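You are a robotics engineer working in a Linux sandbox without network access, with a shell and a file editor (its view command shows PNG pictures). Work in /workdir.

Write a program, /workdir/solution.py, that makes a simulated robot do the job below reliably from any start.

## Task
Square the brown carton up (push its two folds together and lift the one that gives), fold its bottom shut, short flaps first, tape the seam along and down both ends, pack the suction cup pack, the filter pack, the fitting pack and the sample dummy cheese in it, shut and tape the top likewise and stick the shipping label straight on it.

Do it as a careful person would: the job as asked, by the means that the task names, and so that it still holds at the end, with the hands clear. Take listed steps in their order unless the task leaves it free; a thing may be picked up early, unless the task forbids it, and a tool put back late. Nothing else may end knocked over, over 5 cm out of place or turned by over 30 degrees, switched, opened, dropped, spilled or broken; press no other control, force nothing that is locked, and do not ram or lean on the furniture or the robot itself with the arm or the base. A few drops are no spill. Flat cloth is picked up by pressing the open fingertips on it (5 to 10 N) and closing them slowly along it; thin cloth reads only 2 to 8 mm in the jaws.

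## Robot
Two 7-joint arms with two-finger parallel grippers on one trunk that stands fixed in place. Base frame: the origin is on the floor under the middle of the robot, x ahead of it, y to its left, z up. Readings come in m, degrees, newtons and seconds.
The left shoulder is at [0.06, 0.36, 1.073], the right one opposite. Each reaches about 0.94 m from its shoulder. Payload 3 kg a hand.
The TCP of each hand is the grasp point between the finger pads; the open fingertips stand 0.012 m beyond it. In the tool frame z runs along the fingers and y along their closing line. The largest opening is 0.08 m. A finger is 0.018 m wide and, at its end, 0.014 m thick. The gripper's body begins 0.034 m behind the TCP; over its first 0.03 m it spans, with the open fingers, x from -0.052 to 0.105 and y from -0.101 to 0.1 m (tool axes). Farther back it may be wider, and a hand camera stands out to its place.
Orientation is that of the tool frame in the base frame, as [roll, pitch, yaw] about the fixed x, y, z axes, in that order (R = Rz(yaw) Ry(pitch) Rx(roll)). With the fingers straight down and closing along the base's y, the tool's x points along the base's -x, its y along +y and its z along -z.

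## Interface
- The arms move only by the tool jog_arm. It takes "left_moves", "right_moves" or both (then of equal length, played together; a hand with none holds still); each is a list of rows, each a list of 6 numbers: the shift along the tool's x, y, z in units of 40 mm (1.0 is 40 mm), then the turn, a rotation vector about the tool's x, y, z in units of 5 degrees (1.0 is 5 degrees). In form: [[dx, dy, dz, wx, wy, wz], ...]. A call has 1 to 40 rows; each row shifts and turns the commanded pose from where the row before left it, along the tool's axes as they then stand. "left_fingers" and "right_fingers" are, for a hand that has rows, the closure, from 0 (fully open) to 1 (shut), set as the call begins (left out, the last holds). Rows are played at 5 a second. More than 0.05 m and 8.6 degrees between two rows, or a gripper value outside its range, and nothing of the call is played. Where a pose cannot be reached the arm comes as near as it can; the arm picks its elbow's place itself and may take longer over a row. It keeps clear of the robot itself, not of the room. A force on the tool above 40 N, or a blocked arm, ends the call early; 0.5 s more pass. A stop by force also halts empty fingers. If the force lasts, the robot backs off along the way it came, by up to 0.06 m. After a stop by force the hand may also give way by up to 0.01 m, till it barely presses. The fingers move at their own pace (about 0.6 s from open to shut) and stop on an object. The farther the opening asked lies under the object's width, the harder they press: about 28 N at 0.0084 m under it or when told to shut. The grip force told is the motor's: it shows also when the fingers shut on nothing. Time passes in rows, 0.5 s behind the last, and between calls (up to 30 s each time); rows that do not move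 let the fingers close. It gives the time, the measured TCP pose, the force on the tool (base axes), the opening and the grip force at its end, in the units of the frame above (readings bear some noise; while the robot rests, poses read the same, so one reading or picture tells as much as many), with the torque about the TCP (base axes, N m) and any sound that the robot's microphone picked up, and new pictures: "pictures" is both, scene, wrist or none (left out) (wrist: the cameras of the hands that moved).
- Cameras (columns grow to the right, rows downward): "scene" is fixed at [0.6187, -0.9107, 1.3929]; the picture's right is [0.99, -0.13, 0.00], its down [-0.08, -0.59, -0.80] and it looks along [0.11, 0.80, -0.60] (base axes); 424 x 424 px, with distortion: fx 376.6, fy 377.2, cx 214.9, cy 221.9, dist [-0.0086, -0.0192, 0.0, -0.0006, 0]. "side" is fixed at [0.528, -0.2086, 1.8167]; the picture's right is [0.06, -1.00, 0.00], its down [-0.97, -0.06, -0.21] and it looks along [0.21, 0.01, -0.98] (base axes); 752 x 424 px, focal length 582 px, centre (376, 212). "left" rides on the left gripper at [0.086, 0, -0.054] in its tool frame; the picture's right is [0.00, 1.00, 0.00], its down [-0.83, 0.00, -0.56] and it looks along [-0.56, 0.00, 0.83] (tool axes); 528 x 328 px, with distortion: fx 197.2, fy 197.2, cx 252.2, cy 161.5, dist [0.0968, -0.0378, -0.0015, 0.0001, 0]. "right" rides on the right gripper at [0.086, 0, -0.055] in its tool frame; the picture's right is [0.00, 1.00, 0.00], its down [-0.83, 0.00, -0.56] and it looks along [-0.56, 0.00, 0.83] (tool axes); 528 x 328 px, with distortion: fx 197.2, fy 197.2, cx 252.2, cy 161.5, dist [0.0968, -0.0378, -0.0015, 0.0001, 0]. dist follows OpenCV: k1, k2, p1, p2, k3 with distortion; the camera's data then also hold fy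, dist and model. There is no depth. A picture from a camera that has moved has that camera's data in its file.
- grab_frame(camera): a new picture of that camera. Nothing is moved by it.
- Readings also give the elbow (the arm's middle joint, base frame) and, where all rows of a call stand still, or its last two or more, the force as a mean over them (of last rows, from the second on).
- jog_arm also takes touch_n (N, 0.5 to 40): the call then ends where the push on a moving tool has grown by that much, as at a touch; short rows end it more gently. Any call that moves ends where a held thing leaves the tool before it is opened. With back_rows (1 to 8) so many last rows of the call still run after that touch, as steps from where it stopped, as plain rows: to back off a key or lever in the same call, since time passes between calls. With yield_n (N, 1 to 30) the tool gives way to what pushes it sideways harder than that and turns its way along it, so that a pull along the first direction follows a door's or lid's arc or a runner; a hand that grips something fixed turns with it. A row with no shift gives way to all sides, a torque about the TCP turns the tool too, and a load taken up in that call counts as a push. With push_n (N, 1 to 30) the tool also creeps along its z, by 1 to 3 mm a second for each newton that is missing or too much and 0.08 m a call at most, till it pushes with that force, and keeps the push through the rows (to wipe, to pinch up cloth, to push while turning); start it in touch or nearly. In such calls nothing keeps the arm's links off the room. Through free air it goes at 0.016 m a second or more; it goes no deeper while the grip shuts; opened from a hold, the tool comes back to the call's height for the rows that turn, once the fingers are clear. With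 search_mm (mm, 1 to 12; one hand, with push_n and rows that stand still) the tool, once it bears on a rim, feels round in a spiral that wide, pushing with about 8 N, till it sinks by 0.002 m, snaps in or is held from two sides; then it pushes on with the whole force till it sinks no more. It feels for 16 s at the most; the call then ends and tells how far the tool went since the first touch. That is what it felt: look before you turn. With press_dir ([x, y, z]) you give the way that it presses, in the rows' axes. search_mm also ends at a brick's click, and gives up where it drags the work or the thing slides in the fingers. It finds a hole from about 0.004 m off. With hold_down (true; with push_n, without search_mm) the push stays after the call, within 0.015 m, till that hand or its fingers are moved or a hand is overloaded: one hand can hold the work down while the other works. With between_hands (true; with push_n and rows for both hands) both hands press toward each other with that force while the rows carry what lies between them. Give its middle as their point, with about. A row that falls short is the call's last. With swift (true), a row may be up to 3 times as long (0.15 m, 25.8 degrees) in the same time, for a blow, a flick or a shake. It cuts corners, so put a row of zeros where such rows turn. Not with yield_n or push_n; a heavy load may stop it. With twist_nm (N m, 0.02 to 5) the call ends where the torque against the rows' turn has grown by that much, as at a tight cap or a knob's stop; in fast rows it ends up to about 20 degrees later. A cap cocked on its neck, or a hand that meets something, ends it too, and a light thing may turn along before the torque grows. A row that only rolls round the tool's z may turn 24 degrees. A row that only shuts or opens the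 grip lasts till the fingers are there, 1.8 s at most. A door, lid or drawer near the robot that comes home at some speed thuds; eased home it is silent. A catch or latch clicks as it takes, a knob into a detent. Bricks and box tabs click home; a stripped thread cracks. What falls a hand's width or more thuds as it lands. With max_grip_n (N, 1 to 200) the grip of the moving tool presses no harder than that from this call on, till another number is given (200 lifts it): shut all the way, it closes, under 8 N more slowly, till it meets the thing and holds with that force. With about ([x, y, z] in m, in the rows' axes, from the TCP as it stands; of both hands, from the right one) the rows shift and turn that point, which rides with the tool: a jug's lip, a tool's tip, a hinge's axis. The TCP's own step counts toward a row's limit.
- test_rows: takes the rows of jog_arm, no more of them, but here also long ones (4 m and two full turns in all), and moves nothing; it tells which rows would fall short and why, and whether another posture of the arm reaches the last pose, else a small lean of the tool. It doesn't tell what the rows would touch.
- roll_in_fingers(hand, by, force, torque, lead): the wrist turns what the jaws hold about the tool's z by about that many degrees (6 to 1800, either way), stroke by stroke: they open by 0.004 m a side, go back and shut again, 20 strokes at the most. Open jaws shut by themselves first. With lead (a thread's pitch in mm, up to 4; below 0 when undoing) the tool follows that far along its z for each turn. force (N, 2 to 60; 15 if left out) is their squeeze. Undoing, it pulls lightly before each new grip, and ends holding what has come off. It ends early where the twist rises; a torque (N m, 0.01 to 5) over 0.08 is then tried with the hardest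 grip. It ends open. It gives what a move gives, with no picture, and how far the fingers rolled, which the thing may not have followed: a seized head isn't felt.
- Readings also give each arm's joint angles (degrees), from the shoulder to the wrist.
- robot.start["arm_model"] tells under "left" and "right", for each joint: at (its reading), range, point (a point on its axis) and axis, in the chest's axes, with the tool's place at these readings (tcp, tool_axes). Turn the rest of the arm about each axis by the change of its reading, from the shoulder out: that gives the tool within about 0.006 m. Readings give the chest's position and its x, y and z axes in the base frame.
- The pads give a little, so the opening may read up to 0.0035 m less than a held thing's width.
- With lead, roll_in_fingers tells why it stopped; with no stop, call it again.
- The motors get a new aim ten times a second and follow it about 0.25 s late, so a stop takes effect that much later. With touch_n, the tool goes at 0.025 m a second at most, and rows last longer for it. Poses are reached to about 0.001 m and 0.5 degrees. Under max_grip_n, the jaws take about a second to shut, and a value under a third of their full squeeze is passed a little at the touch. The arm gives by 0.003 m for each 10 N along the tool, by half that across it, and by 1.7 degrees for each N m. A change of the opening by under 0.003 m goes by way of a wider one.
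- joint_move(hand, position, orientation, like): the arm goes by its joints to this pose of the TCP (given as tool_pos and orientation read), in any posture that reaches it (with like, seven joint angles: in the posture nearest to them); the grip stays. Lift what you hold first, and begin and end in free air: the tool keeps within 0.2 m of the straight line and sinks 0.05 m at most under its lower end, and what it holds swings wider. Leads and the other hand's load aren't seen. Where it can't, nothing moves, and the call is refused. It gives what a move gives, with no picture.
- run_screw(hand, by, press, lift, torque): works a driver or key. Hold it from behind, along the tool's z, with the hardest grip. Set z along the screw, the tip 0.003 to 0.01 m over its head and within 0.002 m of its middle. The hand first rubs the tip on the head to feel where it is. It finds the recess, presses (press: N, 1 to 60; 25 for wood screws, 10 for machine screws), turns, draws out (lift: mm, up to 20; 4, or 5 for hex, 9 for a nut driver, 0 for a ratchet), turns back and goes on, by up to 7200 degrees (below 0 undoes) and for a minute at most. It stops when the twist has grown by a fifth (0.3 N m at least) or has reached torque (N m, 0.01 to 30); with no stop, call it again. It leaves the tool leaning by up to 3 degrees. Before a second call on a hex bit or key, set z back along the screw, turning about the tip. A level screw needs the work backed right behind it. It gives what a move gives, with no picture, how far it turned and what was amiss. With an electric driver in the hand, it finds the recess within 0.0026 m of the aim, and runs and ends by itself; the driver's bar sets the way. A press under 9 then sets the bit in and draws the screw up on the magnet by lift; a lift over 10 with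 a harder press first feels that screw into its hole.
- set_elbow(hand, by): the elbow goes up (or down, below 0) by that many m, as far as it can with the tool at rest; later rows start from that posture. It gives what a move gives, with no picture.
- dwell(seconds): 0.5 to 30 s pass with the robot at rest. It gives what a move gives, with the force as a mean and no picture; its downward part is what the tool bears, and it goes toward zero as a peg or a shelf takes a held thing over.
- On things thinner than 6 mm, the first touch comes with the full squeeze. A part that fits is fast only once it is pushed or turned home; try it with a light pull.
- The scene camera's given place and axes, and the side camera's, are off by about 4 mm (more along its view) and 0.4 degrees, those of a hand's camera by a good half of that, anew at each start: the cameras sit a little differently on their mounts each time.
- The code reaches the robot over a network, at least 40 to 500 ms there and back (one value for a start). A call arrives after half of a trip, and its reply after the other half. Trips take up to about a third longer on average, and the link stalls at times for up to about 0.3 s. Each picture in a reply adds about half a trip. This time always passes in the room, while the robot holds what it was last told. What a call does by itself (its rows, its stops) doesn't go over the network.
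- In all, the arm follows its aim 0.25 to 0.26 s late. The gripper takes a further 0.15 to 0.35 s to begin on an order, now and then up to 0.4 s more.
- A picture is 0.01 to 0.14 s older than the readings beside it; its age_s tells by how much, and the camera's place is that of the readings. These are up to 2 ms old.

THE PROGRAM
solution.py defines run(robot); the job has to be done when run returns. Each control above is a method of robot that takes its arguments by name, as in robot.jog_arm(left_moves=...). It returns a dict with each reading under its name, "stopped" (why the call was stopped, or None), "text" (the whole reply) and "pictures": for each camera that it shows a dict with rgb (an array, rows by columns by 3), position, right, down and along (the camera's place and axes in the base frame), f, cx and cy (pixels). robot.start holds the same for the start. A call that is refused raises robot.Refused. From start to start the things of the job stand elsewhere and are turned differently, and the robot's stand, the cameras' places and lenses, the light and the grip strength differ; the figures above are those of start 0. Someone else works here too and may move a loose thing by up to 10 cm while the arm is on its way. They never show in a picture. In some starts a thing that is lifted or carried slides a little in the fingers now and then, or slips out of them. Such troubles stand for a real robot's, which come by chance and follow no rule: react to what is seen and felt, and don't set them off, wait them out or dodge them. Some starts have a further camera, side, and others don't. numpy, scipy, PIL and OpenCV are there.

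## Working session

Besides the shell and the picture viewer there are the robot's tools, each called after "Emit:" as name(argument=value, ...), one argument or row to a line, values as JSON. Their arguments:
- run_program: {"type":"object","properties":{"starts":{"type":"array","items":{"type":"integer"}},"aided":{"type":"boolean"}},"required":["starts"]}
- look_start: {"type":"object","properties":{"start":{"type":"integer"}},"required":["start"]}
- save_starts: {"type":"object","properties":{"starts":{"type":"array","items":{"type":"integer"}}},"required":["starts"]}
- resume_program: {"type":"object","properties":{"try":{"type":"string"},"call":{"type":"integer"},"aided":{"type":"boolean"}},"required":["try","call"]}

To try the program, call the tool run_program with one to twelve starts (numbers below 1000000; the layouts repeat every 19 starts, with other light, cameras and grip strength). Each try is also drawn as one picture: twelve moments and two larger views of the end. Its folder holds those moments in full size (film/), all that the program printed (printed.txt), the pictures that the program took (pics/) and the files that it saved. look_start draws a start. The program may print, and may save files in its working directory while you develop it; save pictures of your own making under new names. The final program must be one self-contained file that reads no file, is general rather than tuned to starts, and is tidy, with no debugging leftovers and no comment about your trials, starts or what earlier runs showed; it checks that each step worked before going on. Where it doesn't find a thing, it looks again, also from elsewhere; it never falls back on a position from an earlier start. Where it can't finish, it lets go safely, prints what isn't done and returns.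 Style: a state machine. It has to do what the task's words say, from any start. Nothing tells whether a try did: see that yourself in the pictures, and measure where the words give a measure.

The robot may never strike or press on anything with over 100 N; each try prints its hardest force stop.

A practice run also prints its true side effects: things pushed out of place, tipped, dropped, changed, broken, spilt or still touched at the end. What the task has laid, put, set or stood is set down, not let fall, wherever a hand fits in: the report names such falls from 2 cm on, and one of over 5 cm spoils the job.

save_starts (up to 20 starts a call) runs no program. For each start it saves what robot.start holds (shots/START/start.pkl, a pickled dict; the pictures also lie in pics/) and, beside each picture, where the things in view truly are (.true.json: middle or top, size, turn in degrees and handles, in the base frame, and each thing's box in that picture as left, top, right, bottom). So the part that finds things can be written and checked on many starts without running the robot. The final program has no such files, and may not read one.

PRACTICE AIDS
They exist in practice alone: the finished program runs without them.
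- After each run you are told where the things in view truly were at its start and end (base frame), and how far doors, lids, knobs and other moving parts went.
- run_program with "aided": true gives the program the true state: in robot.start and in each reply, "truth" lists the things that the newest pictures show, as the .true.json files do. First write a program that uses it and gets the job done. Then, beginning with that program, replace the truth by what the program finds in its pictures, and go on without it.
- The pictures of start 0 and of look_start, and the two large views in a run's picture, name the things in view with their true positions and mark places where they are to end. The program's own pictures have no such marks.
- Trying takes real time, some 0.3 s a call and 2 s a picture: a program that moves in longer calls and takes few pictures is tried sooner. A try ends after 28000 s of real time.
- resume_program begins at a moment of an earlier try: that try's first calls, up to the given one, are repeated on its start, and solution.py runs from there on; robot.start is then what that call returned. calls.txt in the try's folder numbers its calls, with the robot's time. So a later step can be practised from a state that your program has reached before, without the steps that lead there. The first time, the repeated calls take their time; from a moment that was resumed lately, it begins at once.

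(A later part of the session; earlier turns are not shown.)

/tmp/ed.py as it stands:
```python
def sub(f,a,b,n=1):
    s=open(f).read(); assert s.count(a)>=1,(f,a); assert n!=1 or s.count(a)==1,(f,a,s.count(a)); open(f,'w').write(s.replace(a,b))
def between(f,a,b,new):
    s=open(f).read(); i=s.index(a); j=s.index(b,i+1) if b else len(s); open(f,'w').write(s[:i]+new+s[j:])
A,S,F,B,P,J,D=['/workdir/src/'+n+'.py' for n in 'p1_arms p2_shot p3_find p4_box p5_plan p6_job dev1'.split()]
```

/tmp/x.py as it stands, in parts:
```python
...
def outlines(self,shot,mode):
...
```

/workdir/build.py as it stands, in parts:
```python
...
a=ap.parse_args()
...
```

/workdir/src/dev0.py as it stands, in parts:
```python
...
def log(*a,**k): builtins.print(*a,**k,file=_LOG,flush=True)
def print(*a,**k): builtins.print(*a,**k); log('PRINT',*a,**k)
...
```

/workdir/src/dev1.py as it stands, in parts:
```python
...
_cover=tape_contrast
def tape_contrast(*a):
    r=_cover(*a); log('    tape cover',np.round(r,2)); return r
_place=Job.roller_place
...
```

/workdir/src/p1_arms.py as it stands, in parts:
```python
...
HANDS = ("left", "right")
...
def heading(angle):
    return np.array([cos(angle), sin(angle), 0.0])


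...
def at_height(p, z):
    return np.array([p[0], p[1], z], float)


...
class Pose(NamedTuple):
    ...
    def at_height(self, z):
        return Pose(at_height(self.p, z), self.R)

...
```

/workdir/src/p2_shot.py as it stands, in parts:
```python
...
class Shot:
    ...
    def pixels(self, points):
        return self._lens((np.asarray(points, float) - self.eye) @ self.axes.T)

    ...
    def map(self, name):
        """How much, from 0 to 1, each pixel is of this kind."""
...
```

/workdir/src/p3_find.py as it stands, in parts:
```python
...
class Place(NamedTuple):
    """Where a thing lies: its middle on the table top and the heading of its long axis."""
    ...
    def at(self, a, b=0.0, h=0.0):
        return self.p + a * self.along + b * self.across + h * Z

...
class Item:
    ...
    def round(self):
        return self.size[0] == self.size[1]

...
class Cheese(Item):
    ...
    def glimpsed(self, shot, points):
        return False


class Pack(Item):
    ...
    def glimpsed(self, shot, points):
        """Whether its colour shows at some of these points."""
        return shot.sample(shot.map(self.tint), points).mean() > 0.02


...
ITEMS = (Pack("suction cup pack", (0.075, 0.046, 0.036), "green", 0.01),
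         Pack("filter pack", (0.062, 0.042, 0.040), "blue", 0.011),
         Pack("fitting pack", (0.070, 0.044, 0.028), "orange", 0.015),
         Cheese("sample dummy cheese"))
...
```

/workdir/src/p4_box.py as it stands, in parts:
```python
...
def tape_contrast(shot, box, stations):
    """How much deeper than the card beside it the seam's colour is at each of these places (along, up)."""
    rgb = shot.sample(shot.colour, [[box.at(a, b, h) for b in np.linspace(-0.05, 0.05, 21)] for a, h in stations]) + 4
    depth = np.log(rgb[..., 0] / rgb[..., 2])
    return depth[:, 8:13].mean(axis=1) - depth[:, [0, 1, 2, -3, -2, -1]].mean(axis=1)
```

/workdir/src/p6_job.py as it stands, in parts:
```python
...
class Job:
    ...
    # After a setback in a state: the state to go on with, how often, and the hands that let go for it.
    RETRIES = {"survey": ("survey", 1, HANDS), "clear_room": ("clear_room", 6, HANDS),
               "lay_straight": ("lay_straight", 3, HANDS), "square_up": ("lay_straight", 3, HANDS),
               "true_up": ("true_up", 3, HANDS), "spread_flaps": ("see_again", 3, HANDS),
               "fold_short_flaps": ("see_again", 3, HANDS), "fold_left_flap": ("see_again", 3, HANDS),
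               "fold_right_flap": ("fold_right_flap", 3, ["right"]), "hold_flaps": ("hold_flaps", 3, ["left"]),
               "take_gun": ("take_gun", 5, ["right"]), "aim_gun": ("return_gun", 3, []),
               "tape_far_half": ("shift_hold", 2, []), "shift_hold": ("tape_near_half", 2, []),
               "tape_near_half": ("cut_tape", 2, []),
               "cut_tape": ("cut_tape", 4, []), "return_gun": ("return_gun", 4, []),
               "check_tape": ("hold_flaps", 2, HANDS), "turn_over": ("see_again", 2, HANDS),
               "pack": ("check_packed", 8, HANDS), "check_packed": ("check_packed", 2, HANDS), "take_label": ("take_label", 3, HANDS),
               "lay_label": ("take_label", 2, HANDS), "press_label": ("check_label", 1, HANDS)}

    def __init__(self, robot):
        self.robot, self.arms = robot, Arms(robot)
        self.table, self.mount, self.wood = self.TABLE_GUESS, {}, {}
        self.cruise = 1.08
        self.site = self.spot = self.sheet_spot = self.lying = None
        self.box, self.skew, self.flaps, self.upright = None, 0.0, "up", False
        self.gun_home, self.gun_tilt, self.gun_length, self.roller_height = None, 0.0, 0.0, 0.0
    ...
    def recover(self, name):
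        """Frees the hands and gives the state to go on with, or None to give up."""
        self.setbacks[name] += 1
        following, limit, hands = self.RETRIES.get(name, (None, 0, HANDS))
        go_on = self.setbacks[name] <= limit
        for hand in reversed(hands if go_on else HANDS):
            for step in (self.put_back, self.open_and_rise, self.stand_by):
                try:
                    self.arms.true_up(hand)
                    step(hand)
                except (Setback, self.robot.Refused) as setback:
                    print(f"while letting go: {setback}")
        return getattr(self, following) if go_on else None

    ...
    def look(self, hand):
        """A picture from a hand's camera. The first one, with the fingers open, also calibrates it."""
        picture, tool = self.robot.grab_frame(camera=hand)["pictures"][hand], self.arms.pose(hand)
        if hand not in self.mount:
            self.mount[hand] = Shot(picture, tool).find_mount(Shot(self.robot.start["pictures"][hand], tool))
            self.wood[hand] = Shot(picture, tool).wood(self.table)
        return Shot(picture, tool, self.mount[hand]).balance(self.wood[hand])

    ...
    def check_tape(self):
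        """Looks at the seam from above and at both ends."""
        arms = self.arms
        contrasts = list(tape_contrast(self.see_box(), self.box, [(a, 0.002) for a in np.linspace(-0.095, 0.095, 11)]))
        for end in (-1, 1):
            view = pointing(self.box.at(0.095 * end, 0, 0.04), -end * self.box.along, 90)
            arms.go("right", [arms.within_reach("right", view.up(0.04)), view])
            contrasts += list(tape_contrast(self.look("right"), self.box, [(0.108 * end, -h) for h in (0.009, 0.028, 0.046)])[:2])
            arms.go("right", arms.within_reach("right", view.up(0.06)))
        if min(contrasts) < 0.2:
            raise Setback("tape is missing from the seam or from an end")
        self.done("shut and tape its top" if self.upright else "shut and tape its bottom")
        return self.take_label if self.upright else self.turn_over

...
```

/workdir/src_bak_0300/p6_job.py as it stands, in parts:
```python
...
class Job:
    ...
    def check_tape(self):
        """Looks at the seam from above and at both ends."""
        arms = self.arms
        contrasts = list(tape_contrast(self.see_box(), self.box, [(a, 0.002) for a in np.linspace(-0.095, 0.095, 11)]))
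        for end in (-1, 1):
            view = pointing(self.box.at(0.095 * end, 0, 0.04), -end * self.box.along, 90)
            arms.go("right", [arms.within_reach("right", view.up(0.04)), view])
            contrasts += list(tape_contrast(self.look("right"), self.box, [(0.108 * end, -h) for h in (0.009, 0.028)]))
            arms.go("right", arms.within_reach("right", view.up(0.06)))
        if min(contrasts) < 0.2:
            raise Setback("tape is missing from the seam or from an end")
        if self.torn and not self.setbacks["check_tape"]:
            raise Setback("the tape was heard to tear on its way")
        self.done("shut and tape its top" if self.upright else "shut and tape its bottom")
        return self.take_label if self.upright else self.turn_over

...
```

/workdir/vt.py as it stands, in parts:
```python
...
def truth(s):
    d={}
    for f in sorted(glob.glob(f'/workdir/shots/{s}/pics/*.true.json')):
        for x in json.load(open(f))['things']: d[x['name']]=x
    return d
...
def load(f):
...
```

```bash
cd /workdir && cat /tmp/x1.py | head -60; echo ------; cat /tmp/x.py | head -60; cat vt.py; cat build.py
```

```text
_mv=Arms.move
def _stepwise(self,left=None,right=None,**k):
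    who=traceback.extract_stack()[-2].name
    if who=='square_up' and isinstance(left,tuple) and not isinstance(left,Pose):
        for l,r in zip(left,right):
            _mv(self,l,r,**k); angles(self)
        return False
    return _mv(self,left,right,**k)
Arms.move=_stepwise
------
exec(open('/workdir/vt.py').read())
from scipy.optimize import least_squares
L=pickle.load(open('/tmp/tumb.pkl','rb'))
ways = np.array([heading(k)[:2] for k in range(0, 360, 10)]).T
def outlines(self,shot,mode):
    colour=(shot.map(self.tint)>0.6).astype(np.uint8)
    if mode:
        near=cv2.dilate(colour,np.ones((25,25),np.uint8))
        both=((shot.map(self.tint)+near*np.maximum(shot.map('plain'),0 if mode==1 else shot.map('black')))>0.6).astype(np.uint8)
        both=cv2.morphologyEx(both,cv2.MORPH_CLOSE,np.ones((3,3),np.uint8))
        colour=both
    patches=cv2.findContours(colour,cv2.RETR_EXTERNAL,1)[0]
    return [(p[:,0]@ways).max(axis=0)+0.8 for p in patches if cv2.contourArea(p)>400]
for f,n in L[::2]:
    S=load(f); it=[i for i in ITEMS if i.name==n][0]; t=S.truth[n]; c=at_height(t['centre'],.74); s=''
    length,width,height=it.upright
    for mode in (0,1,2):
        best={}
        for seen in outlines(it,S,mode):
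            def misfit(guess,size):
                place=Place(c+(*guess[:2],0),guess[2])
                corners=[place.at(*np.multiply(size,k)) for k in product((-.5,.5),(-.5,.5),(0,1))]
                return ((S.pixels(corners)@ways).max(axis=0)-seen)/np.mean(seen)
            for k,size in enumerate((it.upright,(length,height,width),(width,height,length))):
                for yaw in (0,60,120):
                    fit=least_squares(misfit,(0,0,yaw),x_scale=(.001,.001,2),args=(size,),max_nfev=20)
                    if np.all(np.abs(fit.x[:2])<.05): best[k]=min(best.get(k,(9,)),(np.sqrt(np.mean(fit.fun**2)),norm(fit.x[:2])*1e3))
        s+=' | '+' '.join('%.3f/%2.0f'%best[k] for k in sorted(best))
    print(f[-26:-4],n[:4],t['tilt'],'%.3f'%(t['foot_top_z'][1]-.74),s)
import glob,pickle,json,os
for f in ('p1_arms','p2_shot','p3_find','p4_box'):
    if os.path.exists(f'/workdir/src/{f}.py'): exec(open(f'/workdir/src/{f}.py').read())
np.set_printoptions(precision=3, suppress=True, linewidth=200)
def truth(s):
    d={}
    for f in sorted(glob.glob(f'/workdir/shots/{s}/pics/*.true.json')):
        for x in json.load(open(f))['things']: d[x['name']]=x
    return d
def starts(): return sorted(int(x) for x in os.listdir('/workdir/shots'))
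def alltruth():
    T={}
    for s in starts(): T.setdefault(s%19,{}).update(truth(s))
    return T
def startshots(s,cal=True):
    D=pickle.load(open(f'/workdir/shots/{s}/start.pkl','rb')); d=D['pictures']; out=[]
    for h in HANDS:
        tool=Pose(np.array(D[h+'_tool_pos']),Rotation.from_euler('xyz',D[h+'_orientation'],degrees=True).as_matrix())
        S=Shot(d[h],tool); S=Shot(d[h],tool,S.find_mount(S) if cal else (0,0,0)); out.append(S.balance(S.wood(.74)))
    return out
def load(f):
    p=pickle.load(open(f,'rb')); p['rgb']=cv2.imdecode(p['rgb'],1)
    if 'tool' in p: tool=Pose(*p['tool'])
    else:
        R=np.array([p[k] for k in('right','down','along')]).T@Shot.AXES; tool=Pose(np.array(p['position'])-R@Shot.PLACE,R)
    S=Shot(p,tool,p.get('mount',(0,0,0)))
    if 'mount' not in p: S=Shot(p,tool,S.find_mount(S))
    S.truth=p['truth']; S.caller=p['caller']; S.name=f; S.tool=tool; S.extra=p.get('extra')
    return S.balance(p['wood'] if 'wood' in p else S.wood(.74))
def gridpts(c,yaw,hx,hy,res):
    a=heading(yaw); b=np.cross(Z,a); xs=np.arange(-hx,hx+1e-9,res); ys=np.arange(hy,-hy-1e-9,-res)
    return np.array(c)+xs[None,:,None]*a+ys[:,None,None]*b
def save(ims,cols,f='/workdir/v/a.png'):
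    h=max(i.shape[0] for i in ims); w=max(i.shape[1] for i in ims); W=np.zeros((h*((len(ims)+cols-1)//cols),w*min(cols,len(ims)),3),np.uint8)
    for k,i in enumerate(ims):
        if i.ndim==2: i=np.dstack([i]*3)
        W[k//cols*h:k//cols*h+i.shape[0],k%cols*w:k%cols*w+i.shape[1]]=np.clip(i,0,255)
    cv2.imwrite(f,W[:,:,::-1]); print(W.shape)
def truebox(T,rim):
    if 'brown carton' not in T or 'brown carton back wall' not in T: return None
    f,b=T['brown carton'],T['brown carton back wall']; F,B=np.array(f['centre']),np.array(b['centre'])
    yaw=wrap(f['yaw'],180); c=(F+B)/2; sk=None
    for k in('brown carton left wall','brown carton right wall'):
        if k in T: sk=(T[k]['now']-90)*(1 if rim>.88 else -1)
    if sk is None: sk=(90-b['now'])*(1 if rim>.88 else -1)
    if 'brown carton left wall' in T and 'brown carton right wall' in T:
        yaw=wrap(azimuth(np.array(T['brown carton left wall']['centre'])-T['brown carton right wall']['centre']),180)
    return Place(at_height(c,rim),float(yaw)),sk
STAGE={'true_up':'up','turn_over':'up','fold_short_flaps':'spread','pack_top':'spread','fold_short_flaps_top':'spread','check_tape':'taped','check_tape_top':'taped'}
import sys,re,base64,glob,argparse
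ap=argparse.ArgumentParser(); ap.add_argument('--stop',default=''); ap.add_argument('--resume'); ap.add_argument('--first',default=''); ap.add_argument('--truthbox',action='store_true'); ap.add_argument('--final',action='store_true'); ap.add_argument('--extra')
a=ap.parse_args()
s=''.join(open(f).read() for f in sorted(glob.glob('/workdir/src/p[0-9]_*.py')))
if not a.final:
    job=open('/workdir/src/p6_job.py').read()
    states=sorted(set(re.findall(r'(?:return|else|=) self\.(\w+)(?= if|\n)',job))&set(re.findall(r'def (\w+)\(self\):',job))|{'survey'})
    res=base64.b64encode(open(glob.glob(a.resume)[0],'rb').read()).decode() if a.resume else None
    s+=open('/workdir/src/dev0.py').read()+f"STATES={states!r}\nSTOP={a.stop.split(',')!r}\nFIRST={a.first!r}\nAIDED_BOX={a.truthbox}\nRESUME={res!r}\n"+open('/workdir/src/dev1.py').read()
    if a.extra: s+=open(a.extra).read()
    if a.resume: print('resume',glob.glob(a.resume)[0])
open('/workdir/solution.py','w').write(s); compile(s,'solution.py','exec'); print(len(s.splitlines()),'lines')
```

```bash
cd /workdir && cat > /tmp/e.py <<'EOF'
exec(open('/tmp/ed.py').read())
between(F,'    def find_tumbled(self, shots, centre, half):\n        """The place and the size','    def glimpsed(self, shot, points):\n        """Whether its colour','''    def outlines(self, shot):
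        """The outlines of the patches of its colour, without and with what may be its label."""
        colour = shot.map(self.tint)
        label = cv2.dilate((colour > 0.6).astype(np.uint8), np.ones((25, 25), np.uint8)) * shot.map("plain")
        whole = cv2.morphologyEx((colour + label > 0.6).astype(np.uint8), cv2.MORPH_CLOSE, np.ones((3, 3), np.uint8))
        return [patch[:, 0] for mask in ((colour > 0.6).astype(np.uint8), whole)
                for patch in cv2.findContours(mask, cv2.RETR_EXTERNAL, cv2.CHAIN_APPROX_NONE)[0]
                if cv2.contourArea(patch) > 400]

    def find_tumbled(self, shots, centre, half):
        """The place and the size, whichever face is up, that best fit an outline."""
        ways = np.array([heading(k)[:2] for k in range(0, 360, 10)]).T
        length, width, height = self.upright
        sizes, fits = (self.upright, (length, height, width), (width, height, length)), []

        def misfit(guess, size, shot, seen):
            place = Place(centre + (*guess[:2], 0), guess[2])
            corners = [place.at(*np.multiply(size, k)) for k in product((-0.5, 0.5), (-0.5, 0.5), (0, 1))]
            return ((shot.pixels(corners) @ ways).max(axis=0) - (seen @ ways).max(axis=0) - 0.8) / np.ptp(seen @ ways, axis=0).mean() * 2

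        for shot in shots:
            for seen, size, yaw in product(self.outlines(shot), sizes, (0, 60, 120)):
                fit = least_squares(misfit, (0, 0, yaw), x_scale=(0.001, 0.001, 2), args=(size, shot, seen), max_nfev=20)
                if np.all(np.abs(fit.x[:2]) < half):
                    fits.append((np.sqrt(np.mean(fit.fun ** 2)), Place(centre + (*fit.x[:2], 0), fit.x[2]), size))
        error, place, size = min(fits, key=lambda fit: fit[0], default=(1, None, None))
        return (place._replace(score=1 - error), size) if error < 0.055 else None

''')
EOF
python3 - < /tmp/e.py
cat > /tmp/x2.py <<'EOF'
exec(open('/workdir/vt.py').read())
import time
L=pickle.load(open('/tmp/tumb.pkl','rb'))
for f,n in L:
    S=load(f); it=[i for i in ITEMS if i.name==n][0]; t=S.truth[n]; c=at_height(t['centre'],.74)
    t0=time.time(); r=it.find_tumbled([S],c+(.03,-.02,0),(.13,.13))
    print(f[-26:-4],n[:4],t['tilt'],'%.3f'%(t['foot_top_z'][1]-.74),r and (np.round(1e3*(r[0].p-c)[:2]),round(1-r[0].score,3),r[1]),'%.1fs'%(time.time()-t0))
EOF
python3 - < /tmp/x2.py
```

```text
_start60/shot_205_left suct 90 0.046 (array([ 1., -0.]), np.float64(0.019), (0.075, 0.036, 0.046)) 1.0s
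_start60/shot_207_left suct 90 0.046 (array([ 0., -0.]), np.float64(0.027), (0.075, 0.036, 0.046)) 0.9s
_start60/shot_218_left suct 90 0.046 (array([1., 0.]), np.float64(0.026), (0.075, 0.036, 0.046)) 1.1s
_start60/shot_229_left suct 90 0.046 (array([1., 0.]), np.float64(0.024), (0.075, 0.036, 0.046)) 0.9s
_start60/shot_240_left suct 90 0.046 (array([ 1., -0.]), np.float64(0.027), (0.075, 0.036, 0.046)) 0.9s
_start60/shot_251_left suct 90 0.046 (array([1., 0.]), np.float64(0.029), (0.075, 0.036, 0.046)) 0.8s
_start60/shot_262_left suct 90 0.046 (array([0., 1.]), np.float64(0.034), (0.075, 0.036, 0.046)) 0.8s
_start60/shot_273_left suct 90 0.046 (array([0., 0.]), np.float64(0.034), (0.075, 0.036, 0.046)) 1.0s
_start60/shot_284_left suct 90 0.046 (array([0., 0.]), np.float64(0.032), (0.075, 0.036, 0.046)) 0.9s
start87/shot_214_right suct 90 0.046 None 1.1s
_start87/shot_217_left suct 90 0.046 (array([ 0., -1.]), np.float64(0.038), (0.075, 0.036, 0.046)) 0.7s
_start87/shot_219_left suct 90 0.046 (array([ 0., -1.]), np.float64(0.031), (0.075, 0.036, 0.046)) 0.7s
_start87/shot_229_left suct 90 0.046 (array([-0., -1.]), np.float64(0.037), (0.075, 0.036, 0.046)) 0.6s
start87/shot_232_right suct 90 0.046 (array([-0., -0.]), np.float64(0.053), (0.075, 0.036, 0.046)) 0.8s
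start87/shot_259_right filt 90 0.042 (array([1., 1.]), np.float64(0.025), (0.062, 0.04, 0.042)) 2.3s
start87/shot_261_right filt 90 0.042 (array([ 0., -0.]), np.float64(0.008), (0.062, 0.04, 0.042)) 0.7s
start87/shot_263_right filt 90 0.042 (array([-0.,  0.]), np.float64(0.017), (0.062, 0.04, 0.042)) 1.3s
_start87/shot_266_left filt 90 0.042 (array([-1., -1.]), np.float64(0.029), (0.062, 0.042, 0.04)) 1.9s
_start87/shot_268_left filt 90 0.042 (array([-0., -0.]), np.float64(0.014), (0.062, 0.04, 0.042)) 2.0s
_start87/shot_270_left filt 90 0.042 (array([-1., -1.]), np.float64(0.033), (0.062, 0.042, 0.04)) 1.7s
start87/shot_278_right filt 90 0.042 (array([1., 1.]), np.float64(0.025), (0.062, 0.04, 0.042)) 2.4s
_start87/shot_281_left filt 90 0.042 (array([ 0., -0.]), np.float64(0.015), (0.062, 0.04, 0.042)) 1.4s
_start87/shot_283_left filt 90 0.042 (array([-1., -1.]), np.float64(0.03), (0.062, 0.042, 0.04)) 1.0s
start87/shot_291_right filt 90 0.042 (array([0., 2.]), np.float64(0.023), (0.062, 0.042, 0.04)) 1.9s
_start87/shot_294_left filt 90 0.042 (array([0., 0.]), np.float64(0.015), (0.062, 0.04, 0.042)) 1.1s
_start87/shot_296_left filt 90 0.042 (array([-1., -0.]), np.float64(0.03), (0.062, 0.042, 0.04)) 1.7s
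start87/shot_304_right filt 90 0.042 (array([1., 1.]), np.float64(0.018), (0.062, 0.04, 0.042)) 2.3s
_start87/shot_307_left filt 90 0.042 (array([ 0., -0.]), np.float64(0.014), (0.062, 0.04, 0.042)) 1.3s
_start87/shot_309_left filt 90 0.042 (array([-0., -1.]), np.float64(0.035), (0.062, 0.042, 0.04)) 1.5s
start87/shot_317_right filt 90 0.042 (array([0., 1.]), np.float64(0.02), (0.062, 0.04, 0.042)) 1.8s
_start87/shot_320_left filt 90 0.042 (array([ 0., -0.]), np.float64(0.014), (0.062, 0.04, 0.042)) 1.2s
_start87/shot_322_left filt 90 0.042 (array([-0., -1.]), np.float64(0.034), (0.062, 0.042, 0.04)) 1.0s
start87/shot_330_right filt 90 0.042 (array([1., 1.]), np.float64(0.019), (0.062, 0.04, 0.042)) 1.6s
_start87/shot_333_left filt 90 0.042 (array([ 0., -0.]), np.float64(0.014), (0.062, 0.04, 0.042)) 1.3s
_start87/shot_335_left filt 90 0.042 (array([-1., -1.]), np.float64(0.029), (0.062, 0.042, 0.04)) 1.3s
start87/shot_343_right filt 90 0.042 (array([0., 1.]), np.float64(0.023), (0.062, 0.04, 0.042)) 1.5s
_start87/shot_346_left filt 90 0.042 (array([ 0., -0.]), np.float64(0.014), (0.062, 0.04, 0.042)) 1.3s
_start87/shot_348_left filt 90 0.042 (array([-1., -1.]), np.float64(0.032), (0.062, 0.042, 0.04)) 1.2s
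```

```bash
cd /workdir && cat > /tmp/e.py <<'EOF'
exec(open('/tmp/ed.py').read())
sub(F,'''        def misfit(guess, size, shot, seen):
''','''        def misfit(guess, size, shot, reaches):
''')
sub(F,'''            return ((shot.pixels(corners) @ ways).max(axis=0) - (seen @ ways).max(axis=0) - 0.8) / np.ptp(seen @ ways, axis=0).mean() * 2
''','''            return ((shot.pixels(corners) @ ways).max(axis=0) - reaches) / reaches.mean()
''')
sub(F,'''            for seen, size, yaw in product(self.outlines(shot), sizes, (0, 60, 120)):
                fit = least_squares(misfit, (0, 0, yaw), x_scale=(0.001, 0.001, 2), args=(size, shot, seen), max_nfev=20)
''','''            for outline, size, yaw in product(self.outlines(shot), sizes, (0, 60, 120)):
                seen = size, shot, (outline @ ways).max(axis=0) + 0.8
                fit = least_squares(misfit, (0, 0, yaw), x_scale=(0.001, 0.001, 2), args=seen, max_nfev=20)
''')
sub(F,"(place._replace(score=1 - error), size) if error < 0.055","(place, size) if error < 0.055")
sub(J,'''        go_on = self.setbacks[name] <= limit
''','''        go_on = self.setbacks[name] <= limit
        if not go_on and name in ("take_gun", "return_gun") and self.flaps == "taped":
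            following, hands, go_on = "check_tape", HANDS, True
''')
sub(J,'''            contrasts += list(tape_contrast(self.look("right"), self.box, [(0.108 * end, -h) for h in (0.009, 0.028, 0.046)])[:2])
''','''            contrasts += list(tape_contrast(self.look("right"), self.box, [(0.108 * end, -h) for h in (0.009, 0.028)]))
''')
sub(J,'''               "tape_near_half": ("cut_tape", 2, []),
               "cut_tape": ("cut_tape", 4, []), "return_gun": ("return_gun", 4, []),
               "check_tape": ("hold_flaps", 2, HANDS), "turn_over": ("see_again", 2, HANDS),
               "pack": ("check_packed", 8, HANDS), "check_packed": ("check_packed", 2, HANDS), "take_label": ("take_label", 3, HANDS),
''','''               "tape_near_half": ("cut_tape", 2, []), "cut_tape": ("cut_tape", 4, []),
               "return_gun": ("return_gun", 4, []), "check_tape": ("hold_flaps", 2, HANDS),
               "turn_over": ("see_again", 2, HANDS), "pack": ("check_packed", 8, HANDS),
               "check_packed": ("check_packed", 2, HANDS), "take_label": ("take_label", 3, HANDS),
''')
sub(D,'''    r=_cover(*a); log('    tape cover',np.round(r,2)); return r''','''    r=_cover(*a); log('    tape cover',np.round(r if len(r)>2 else _cover(*a[:2],a[2]+[(a[2][0][0],-.046)]),2)); return r''')
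EOF
python3 - < /tmp/e.py; python3 build.py; python3 - < /tmp/lint.py; cat src/dev0.py; cat src/p4_box.py
```

```text
2161 lines
noattr Item find_tumbled
unused glimpsed points
unused glimpsed shot
noattr Cheese upright
noattr Cheese pattern
noattr Pack upright
noattr Pack upright
never used __getattr__

# ======== dev shim
import builtins, pickle, base64, time as _time, traceback
_LOG=open('log.txt','w')
np.set_printoptions(precision=4, suppress=True, linewidth=200)
def log(*a,**k): builtins.print(*a,**k,file=_LOG,flush=True)
def print(*a,**k): builtins.print(*a,**k); log('PRINT',*a,**k)
TRUTH={}
class Spy:
    def __init__(s,r):
        s.r=r; s.start=r.start; s.Refused=r.Refused; s.n=0; s.fresh={}; s.note(r.start); s.pic=0
    def note(s,o):
        t=o.get('truth')
        if t:
            s.fresh={x['name']:x for x in (t['things'] if isinstance(t,dict) else t)}; TRUTH.update(s.fresh)
    def __getattr__(s,name):
        f=getattr(s.r,name)
        def call(**k):
            s.n+=1
            try: o=f(**k)
            except s.r.Refused as e:
                log('#',s.n+BASE,name,'REFUSED',e); raise
            s.note(o)
            if name=='grab_frame':
                p=dict(o['pictures'][k['camera']]); p['truth']=s.fresh if o.get('truth') else {}
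                p['rgb']=cv2.imencode('.png',np.ascontiguousarray(p['rgb']))[1]
                p['caller']=[f.name for f in traceback.extract_stack()[-6:-1]]
                h=k['camera']
                if h in HANDS and getattr(s,'job',None):
                    p['tool']=tuple(s.job.arms.pose(h)); p['extra']={'box':s.job.box and tuple(s.job.box),'state':s.state}
                    if h in s.job.mount: p['mount']=s.job.mount[h]; p['wood']=s.job.wood[h]
                pickle.dump(p,open('shot_%03d_%s.pkl'%(s.n+BASE,k['camera']),'wb'))
                log('#',s.n+BASE,'look',k['camera'],p['caller'][-3:-1]); return o
            if 'time' not in o: return o
            hs=[h for h in HANDS if h+'_moves' in k or k.get('hand')==h] or HANDS
            who=[f for f in traceback.extract_stack()[:-1] if f.name not in ('move','go','grip','press','swing_to')][-1]
            out=f"# {s.n+BASE} {who.name}:{who.lineno} t={o['time']:.0f}"
            for h in hs:
                out+=' %s[%.3f %.3f %.3f] F[%.1f %.1f %.1f] w%.4f g%.0f q[%s]'%(h[0].upper(),*o[h+'_tool_pos'],*o[h+'_contact_force'],o[h+'_grip_width'],o[h+'_grasp_force'],' '.join('%.0f'%q for q in o[h+'_joint angles']))
            for l in o['text'].split('\n'):
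                if l.startswith('heard') or 'out of reach' in l: out+=' >>'+l[:200]
            if o['stopped']: out+=' STOP '+('touch' if 'as was asked' in o['stopped'] else o['stopped'][:150])
            log(out); return o
        return call
BASE=0
def angles(arms,cam='scene'):
    arms.robot.fresh={}; arms.robot.grab_frame(camera=cam); new=arms.robot.fresh; c=new.get('brown carton',{})
    log('    truth',c.get('centre'),c.get('yaw'),c.get('tilt'),*sorted(''.join(w[0] for w in k.split()[2:4])+'='+str(round(v['now'])) for k,v in new.items() if 'now' in v))


# ---------------------------------------------------------------- finding the standing carton

class Edge(NamedTuple):
    """A pair of level edges of the carton: along its seam or not, how far off its middle, and above its rim."""
    lengthwise: bool
    offset: float
    height: float

    def points(self, yaw, skew):
        along, across = heading(yaw)[:2], heading(yaw + 90 + skew)[:2]
        run, aside = (0.098 * along, across) if self.lengthwise else (0.068 * across, along)
        return np.vstack([np.linspace(-1, 1, 15)[:, None] * run + side * self.offset * aside for side in (1, -1)])

    def contrast(self, shot, grid, yaw, skew):
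        """How much each point of a level grid, raised to this edge's height, looks like such an edge."""
        view = cv2.GaussianBlur(np.log(shot.sample(shot.colour, grid + self.height * Z) + 8), (0, 0), 0.9)
        normal = heading(yaw + 90 if self.lengthwise else yaw + skew)
        slope = sum(cv2.Sobel(view, cv2.CV_32F, *order) * float(part) for order, part in zip(((1, 0), (0, 1)), normal))
        slope = np.sqrt(np.mean(slope ** 2, axis=2)) / 8
        seen = cv2.erode(shot.sample(shot.seen, grid + self.height * Z), np.ones((7, 7), np.uint8))
        return slope / (slope + 0.03) * seen


# What shows of the carton from above, by the state of the flaps that are uppermost.
RIM_EDGES = (Edge(True, 0.0775, 0.001), Edge(False, 0.107, 0.0))
OUTLINES = {"up": (Edge(True, 0.0765, 0.076), Edge(False, 0.1065, 0.072)),
            "spread": (Edge(True, 0.075, 0.0), Edge(False, 0.1065, 0.072)),
            "folding": RIM_EDGES, "shut": (*RIM_EDGES, Edge(True, 0.0, 0.002)), "taped": RIM_EDGES}


def find_box(shot, box, skew, flaps, reach):
    """The carton within reach of where it was, and by how much it is out of square; the place holds the score."""
    edges, half = OUTLINES[flaps], round(0.17 + reach, 3)
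    grid = level_grid(box.p, (half, half), 0.001)
    maps = [edge.contrast(shot, grid, box.yaw, skew) for edge in edges]
    best = 0.0, np.zeros(2), box.yaw, skew
    for span, step, turns, turn, blur in ((reach, 0.004, 3 + int(40 * reach), 2.5, 3.0), (0.005, 0.001, 3, 0.8, 1.8),
                                          (0.0012, 0.0004, 3, 0.25, 1.5)):
        blurred = [cv2.GaussianBlur(image, (0, 0), blur) for image in maps]
        shifts = level_grid((*best[1], 0), (span, span), step).reshape(-1, 3)[:, :2]
        doubt = 0.08 * np.linalg.norm(shifts, axis=1) / reach
        steps, found = turn * np.arange(-turns, turns + 1), []
        for yaw in best[2] + steps:
            for shear in best[3] + 1.6 * steps if flaps == "up" else [skew]:
                cells = [(1000 * (shifts[:, None] + edge.points(yaw, shear) + half)).astype(np.float32) for edge in edges]
                score = np.mean([cv2.remap(image, cell, None, cv2.INTER_LINEAR).mean(axis=1)
                                 for image, cell in zip(blurred, cells)], axis=0)
                i = np.argmax(score - doubt)
                found.append((score[i] - doubt[i], shifts[i], yaw, shear, score[i]))
        best = max(found, key=lambda option: option[0])
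    _, shift, yaw, shear, score = best
    return Place(box.p + (*shift, 0), float(yaw), float(score)), float(shear)


def tape_contrast(shot, box, stations):
    """How much deeper than the card beside it the seam's colour is at each of these places (along, up)."""
    rgb = shot.sample(shot.colour, [[box.at(a, b, h) for b in np.linspace(-0.05, 0.05, 21)] for a, h in stations]) + 4
    depth = np.log(rgb[..., 0] / rgb[..., 2])
    return depth[:, 8:13].mean(axis=1) - depth[:, [0, 1, 2, -3, -2, -1]].mean(axis=1)
```

Emit:
run_program(
  starts=[91,92,93,94,95,96,97,98,99,100,101,102],
)

```text
start 91: the program ran to its end; ended at 1059 s after 366 calls; force stops 0; side effects: none; picture: runs/055_start91/film.png
truly, at the start (base frame, m): brown carton middle [0.764, -0.224, 0.742], turned -88.0 degrees; suction cup pack middle [0.646, -0.058, 0.758], turned 93.0 degrees; brown carton inside top [0.722, -0.226, 0.818], turned -88.0 degrees; filter pack middle [0.608, 0.171, 0.76], turned -109.0 degrees; fitting pack middle [0.691, 0.106, 0.754], turned -179.0 degrees; sample dummy cheese middle [0.827, 0.176, 0.758], turned -112.0 degrees; shipping label middle [0.902, 0.055, 0.815], turned -105.0 degrees; brown carton back bottom flap middle [0.683, -0.378, 0.751], turned to 0.0 degrees (shut 90.0, open 0.0); brown carton front bottom flap middle [0.677, -0.228, 0.742], turned to 0.0 degrees (shut 90.0, open 0.0); brown carton left bottom flap middle [0.68, -0.198, 0.748], turned to 0.0 degrees (shut 90.0, open 0.0); brown carton right bottom flap middle [0.689, -0.408, 0.744], turned to -0.0 degrees (shut 90.0, open 0.0); brown carton back wall middle [0.77, -0.374, 0.751], turned to 178.0 degrees (shut 90.0, open 0.0); brown carton left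 wall middle [0.762, -0.194, 0.748], turned to 2.0 degrees (shut 90.0, open 0.0); brown carton right wall middle [0.771, -0.405, 0.744], turned to 2.0 degrees (shut 90.0, open 0.0)
truly, at the end (base frame, m): brown carton middle [0.7, -0.286, 0.79], turned -179.0 degrees; suction cup pack middle [0.75, -0.209, 0.765], turned -180.0 degrees; brown carton inside top [0.699, -0.21, 0.748], turned -179.0 degrees; filter pack middle [0.662, -0.208, 0.767], turned 3.0 degrees; fitting pack middle [0.659, -0.211, 0.801], turned 1.0 degrees; sample dummy cheese middle [0.737, -0.207, 0.801], turned -148.0 degrees; shipping label middle [0.694, -0.24, 0.84], turned -89.0 degrees; blue tape gun middle [0.795, -0.564, 0.769], turned -1.0 degrees; label feeder middle [0.928, 0.048, 0.777], turned -105.0 degrees; brown carton back top flap middle [0.695, -0.171, 0.838], turned to 90.0 degrees (shut 90.0, open 0.0); brown carton back wall middle [0.694, -0.133, 0.79], turned to 91.2 degrees (shut 90.0, open 0.0); brown carton front top flap middle [0.699, -0.248, 0.838], turned to 90.0 degrees (shut 90.0, open 0.0)
truly, parts that move: brown carton back bottom flap turns from 90 (shut) to 0 (open) degrees: 0 at the start, -106.3 to 90.3 on the way, 90 at the end; brown carton front bottom flap turns from 90 (shut) to 0 (open) degrees: 0 at the start, -111 to 90.3 on the way, 90 at the end; brown carton left bottom flap turns from 90 (shut) to 0 (open) degrees: 0 at the start, -4.2 to 109.3 on the way, 89.7 at the end; brown carton right bottom flap turns from 90 (shut) to 0 (open) degrees: -0 at the start, -1.9 to 108.7 on the way, 89.7 at the end; brown carton back wall turns from 90 (shut) to 0 (open) degrees: 178 at the start, 45.2 to 178 on the way, 91.2 at the end; brown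 carton left wall turns from 90 (shut) to 0 (open) degrees: 2 at the start, 2 to 134.8 on the way, 88.8 at the end; brown carton right wall turns from 90 (shut) to 0 (open) degrees: 2 at the start, 2 to 134.8 on the way, 88.8 at the end; brown carton back top flap turns from 90 (shut) to 0 (open) degrees: 0 at the start, -109.1 to 90.3 on the way, 90 at the end
aim_gun: stopped in row 7 (right hand): the held thing left the tool; the commanded pose is now the measured one
The job is done.

start 92: the program ran to its end; ended at 1012 s after 402 calls; force stops 0; side effects: none; picture: runs/055_start92/film.png
truly, at the start (base frame, m): brown carton middle [0.738, -0.223, 0.742], turned -118.0 degrees; suction cup pack middle [0.696, 0.247, 0.758], turned -66.0 degrees; brown carton inside top [0.7, -0.203, 0.818], turned -118.0 degrees; filter pack middle [0.811, -0.056, 0.76], turned -48.0 degrees; fitting pack middle [0.693, -0.03, 0.754], turned 65.0 degrees; sample dummy cheese middle [0.776, 0.063, 0.758], turned -62.0 degrees; shipping label middle [0.869, 0.128, 0.815], turned -101.0 degrees; brown carton back bottom flap middle [0.592, -0.315, 0.751], turned to 0.0 degrees (shut 90.0, open 0.0); brown carton back wall middle [0.668, -0.355, 0.751], turned to 178.0 degrees (shut 90.0, open 0.0); brown carton right bottom flap middle [0.581, -0.344, 0.744], turned to -0.0 degrees (shut 90.0, open 0.0); brown carton right wall middle [0.654, -0.382, 0.744], turned to 2.0 degrees (shut 90.0, open 0.0); brown carton back top flap middle [0.745, -0.395, 0.751], turned to 0.0 degrees (shut 90.0, open 0.0); brown carton right top flap middle [0.727, -0.42, 0.744], turned to -0.0 degrees (shut 90.0, open 0.0); brown carton front bottom flap middle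 [0.661, -0.182, 0.742], turned to 0.0 degrees (shut 90.0, open 0.0); brown carton left bottom flap middle [0.679, -0.158, 0.748], turned to 0.0 degrees (shut 90.0, open 0.0); brown carton left wall middle [0.752, -0.196, 0.748], turned to 2.0 degrees (shut 90.0, open 0.0)
truly, at the end (base frame, m): brown carton middle [0.694, -0.283, 0.79], turned 179.0 degrees; suction cup pack middle [0.742, -0.205, 0.765], turned -180.0 degrees; brown carton inside top [0.695, -0.206, 0.748], turned 179.0 degrees; filter pack middle [0.655, -0.204, 0.767], turned -1.0 degrees; fitting pack middle [0.653, -0.207, 0.801], turned 0.0 degrees; sample dummy cheese middle [0.73, -0.206, 0.801], turned -100.0 degrees; shipping label middle [0.686, -0.235, 0.84], turned -90.0 degrees; blue tape gun middle [0.745, -0.68, 0.769], turned 22.0 degrees; label feeder middle [0.894, 0.123, 0.777], turned -101.0 degrees; brown carton back top flap middle [0.691, -0.168, 0.838], turned to 90.0 degrees (shut 90.0, open 0.0); brown carton back wall middle [0.691, -0.13, 0.79], turned to 91.9 degrees (shut 90.0, open 0.0); brown carton front top flap middle [0.694, -0.245, 0.838], turned to 90.1 degrees (shut 90.0, open 0.0)
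truly, parts that move: brown carton back bottom flap turns from 90 (shut) to 0 (open) degrees: 0 at the start, -109.6 to 90.3 on the way, 90 at the end; brown carton back wall turns from 90 (shut) to 0 (open) degrees: 178 at the start, 45 to 178 on the way, 91.9 at the end; brown carton right bottom flap turns from 90 (shut) to 0 (open) degrees: -0 at the start, -2.2 to 110.3 on the way, 89.7 at the end; brown carton right wall turns from 90 (shut) to 0 (open) degrees: 2 at the start, 2 to 135 on the way, 88.1 at the end; brown carton back top flap turns from 90 (shut) to 0 (open) degrees: 0 at the start, -108.9 to 90.3 on the way, 90 at the end; brown carton right top flap turns from 90 (shut) to 0 (open) degrees: -0 at the start, -0 to 96.4 on the way, 89.8 at the end; brown carton front bottom flap turns from 90 (shut) to 0 (open) degrees: 0 at the start, -106.9 to 90.3 on the way, 90 at the end; brown carton left bottom flap turns from 90 (shut) to 0 (open) degrees: 0 at the start, -4.9 to 108 on the way, 89.7 at the end
The job is done.

start 93: the program ran to its end; ended at 384 s after 134 calls; force stops 0; side effects: none; picture: runs/055_start93/film.png
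truly, at the start (base frame, m): brown carton middle [0.681, -0.142, 0.742], turned -52.0 degrees; suction cup pack middle [0.679, 0.108, 0.758], turned -149.0 degrees; brown carton inside top [0.648, -0.168, 0.818], turned -52.0 degrees; filter pack middle [0.581, 0.072, 0.76], turned -57.0 degrees; fitting pack middle [0.727, 0.279, 0.754], turned 126.0 degrees; sample dummy cheese middle [0.794, 0.072, 0.758], turned -120.0 degrees; shipping label middle [0.921, 0.101, 0.815], turned -82.0 degrees; brown carton left bottom flap middle [0.598, -0.169, 0.748], turned to 0.0 degrees (shut 90.0, open 0.0); brown carton front bottom flap middle [0.613, -0.195, 0.742], turned to 0.0 degrees (shut 90.0, open 0.0); brown carton left wall middle [0.663, -0.119, 0.748], turned to 2.0 degrees (shut 90.0, open 0.0); brown carton back bottom flap middle [0.705, -0.314, 0.751], turned to 0.0 degrees (shut 90.0, open 0.0); brown carton back wall middle [0.773, -0.261, 0.751], turned to 178.0 degrees (shut 90.0, open 0.0); brown carton left top flap middle [0.728, -0.068, 0.748], turned to 0.0 degrees (shut 90.0, open 0.0); brown carton front top flap middle [0.75, -0.09, 0.742], turned to 0.0 degrees (shut 90.0, open 0.0); label feeder middle [0.947, 0.104, 0.777], turned -82.0 degrees
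truly, at the end (base frame, m): brown carton middle [0.668, -0.239, 0.864], turned -31.0 degrees; suction cup pack middle [0.679, 0.108, 0.758], turned -149.0 degrees; brown carton inside top [0.708, -0.173, 0.906], turned -31.0 degrees; filter pack middle [0.581, 0.072, 0.76], turned -57.0 degrees; fitting pack middle [0.727, 0.279, 0.754], turned 126.0 degrees; sample dummy cheese middle [0.794, 0.072, 0.758], turned -120.0 degrees; shipping label middle [0.921, 0.101, 0.815], turned -82.0 degrees; brown carton back bottom flap middle [0.739, -0.134, 0.939], turned to 44.9 degrees (shut 90.0, open 0.0); brown carton left bottom flap middle [0.652, -0.14, 0.909], turned to 88.5 degrees (shut 90.0, open 0.0); brown carton left wall middle [0.62, -0.119, 0.864], turned to 87.7 degrees (shut 90.0, open 0.0); brown carton back wall middle [0.753, -0.111, 0.864], turned to 92.3 degrees (shut 90.0, open 0.0); brown carton front bottom flap middle [0.683, -0.215, 0.938], turned to 46.7 degrees (shut 90.0, open 0.0); small round dummy cheese middle [0.718, -0.882, 0.771], turned -69.0 degrees; label feeder middle [0.947, 0.104, 0.777], turned -82.0 degrees; brown carton left top flap middle [0.62, -0.119, 0.782], turned to 0.0 degrees (shut 90.0, open 0.0); brown carton back top flap middle [0.753, -0.111, 0.778], turned to 1.3 degrees (shut 90.0, open 0.0)
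truly, parts that move: brown carton left bottom flap turns from 90 (shut) to 0 (open) degrees: 0 at the start, -5.6 to 108.8 on the way, 88.5 at the end; brown carton front bottom flap turns from 90 (shut) to 0 (open) degrees: 0 at the start, -106.2 to 90.3 on the way, 46.7 at the end; brown carton left wall turns from 90 (shut) to 0 (open) degrees: 2 at the start, 2 to 135 on the way, 87.7 at the end; brown carton back bottom flap turns from 90 (shut) to 0 (open) degrees: 0 at the start, -111.2 to 90.3 on the way, 44.9 at the end; brown carton back wall turns from 90 (shut) to 0 (open) degrees: 178 at the start, 45 to 178 on the way, 92.3 at the end; brown carton left top flap turns from 90 (shut) to 0 (open) degrees: 0 at the start, 0 to 0 on the way, 0 at the end; brown carton front top flap turns from 90 (shut) to 0 (open) degrees: 0 at the start, -2.6 to 14.5 on the way, 0.9 at the end; brown carton back top flap turns from 90 (shut) to 0 (open) degrees: 0 at the start, -1.5 to 1.8 on the way, 1.3 at the end
take_gun: stopped in row 8 (right hand): the held thing left the tool; the commanded pose is now the measured one
tape_far_half: stopped in row 9 (right hand): the held thing left the tool; the commanded pose is now the measured one
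cut_tape: the tape gun's roller has missed the carton
cut_tape: the tape gun's roller has missed the carton
cut_tape: the tape gun's roller has missed the carton
cut_tape: the tape gun's roller has missed the carton
cut_tape: the tape gun's roller has missed the carton
Not done: shut and tape its bottom; pack the suction cup pack; pack the filter pack; pack the fitting pack; pack the sample dummy cheese; shut and tape its top; stick the label on; put the tape gun back

start 94: the program ran to its end; ended at 945 s after 354 calls; force stops 0; side effects: none; picture: runs/055_start94/film.png
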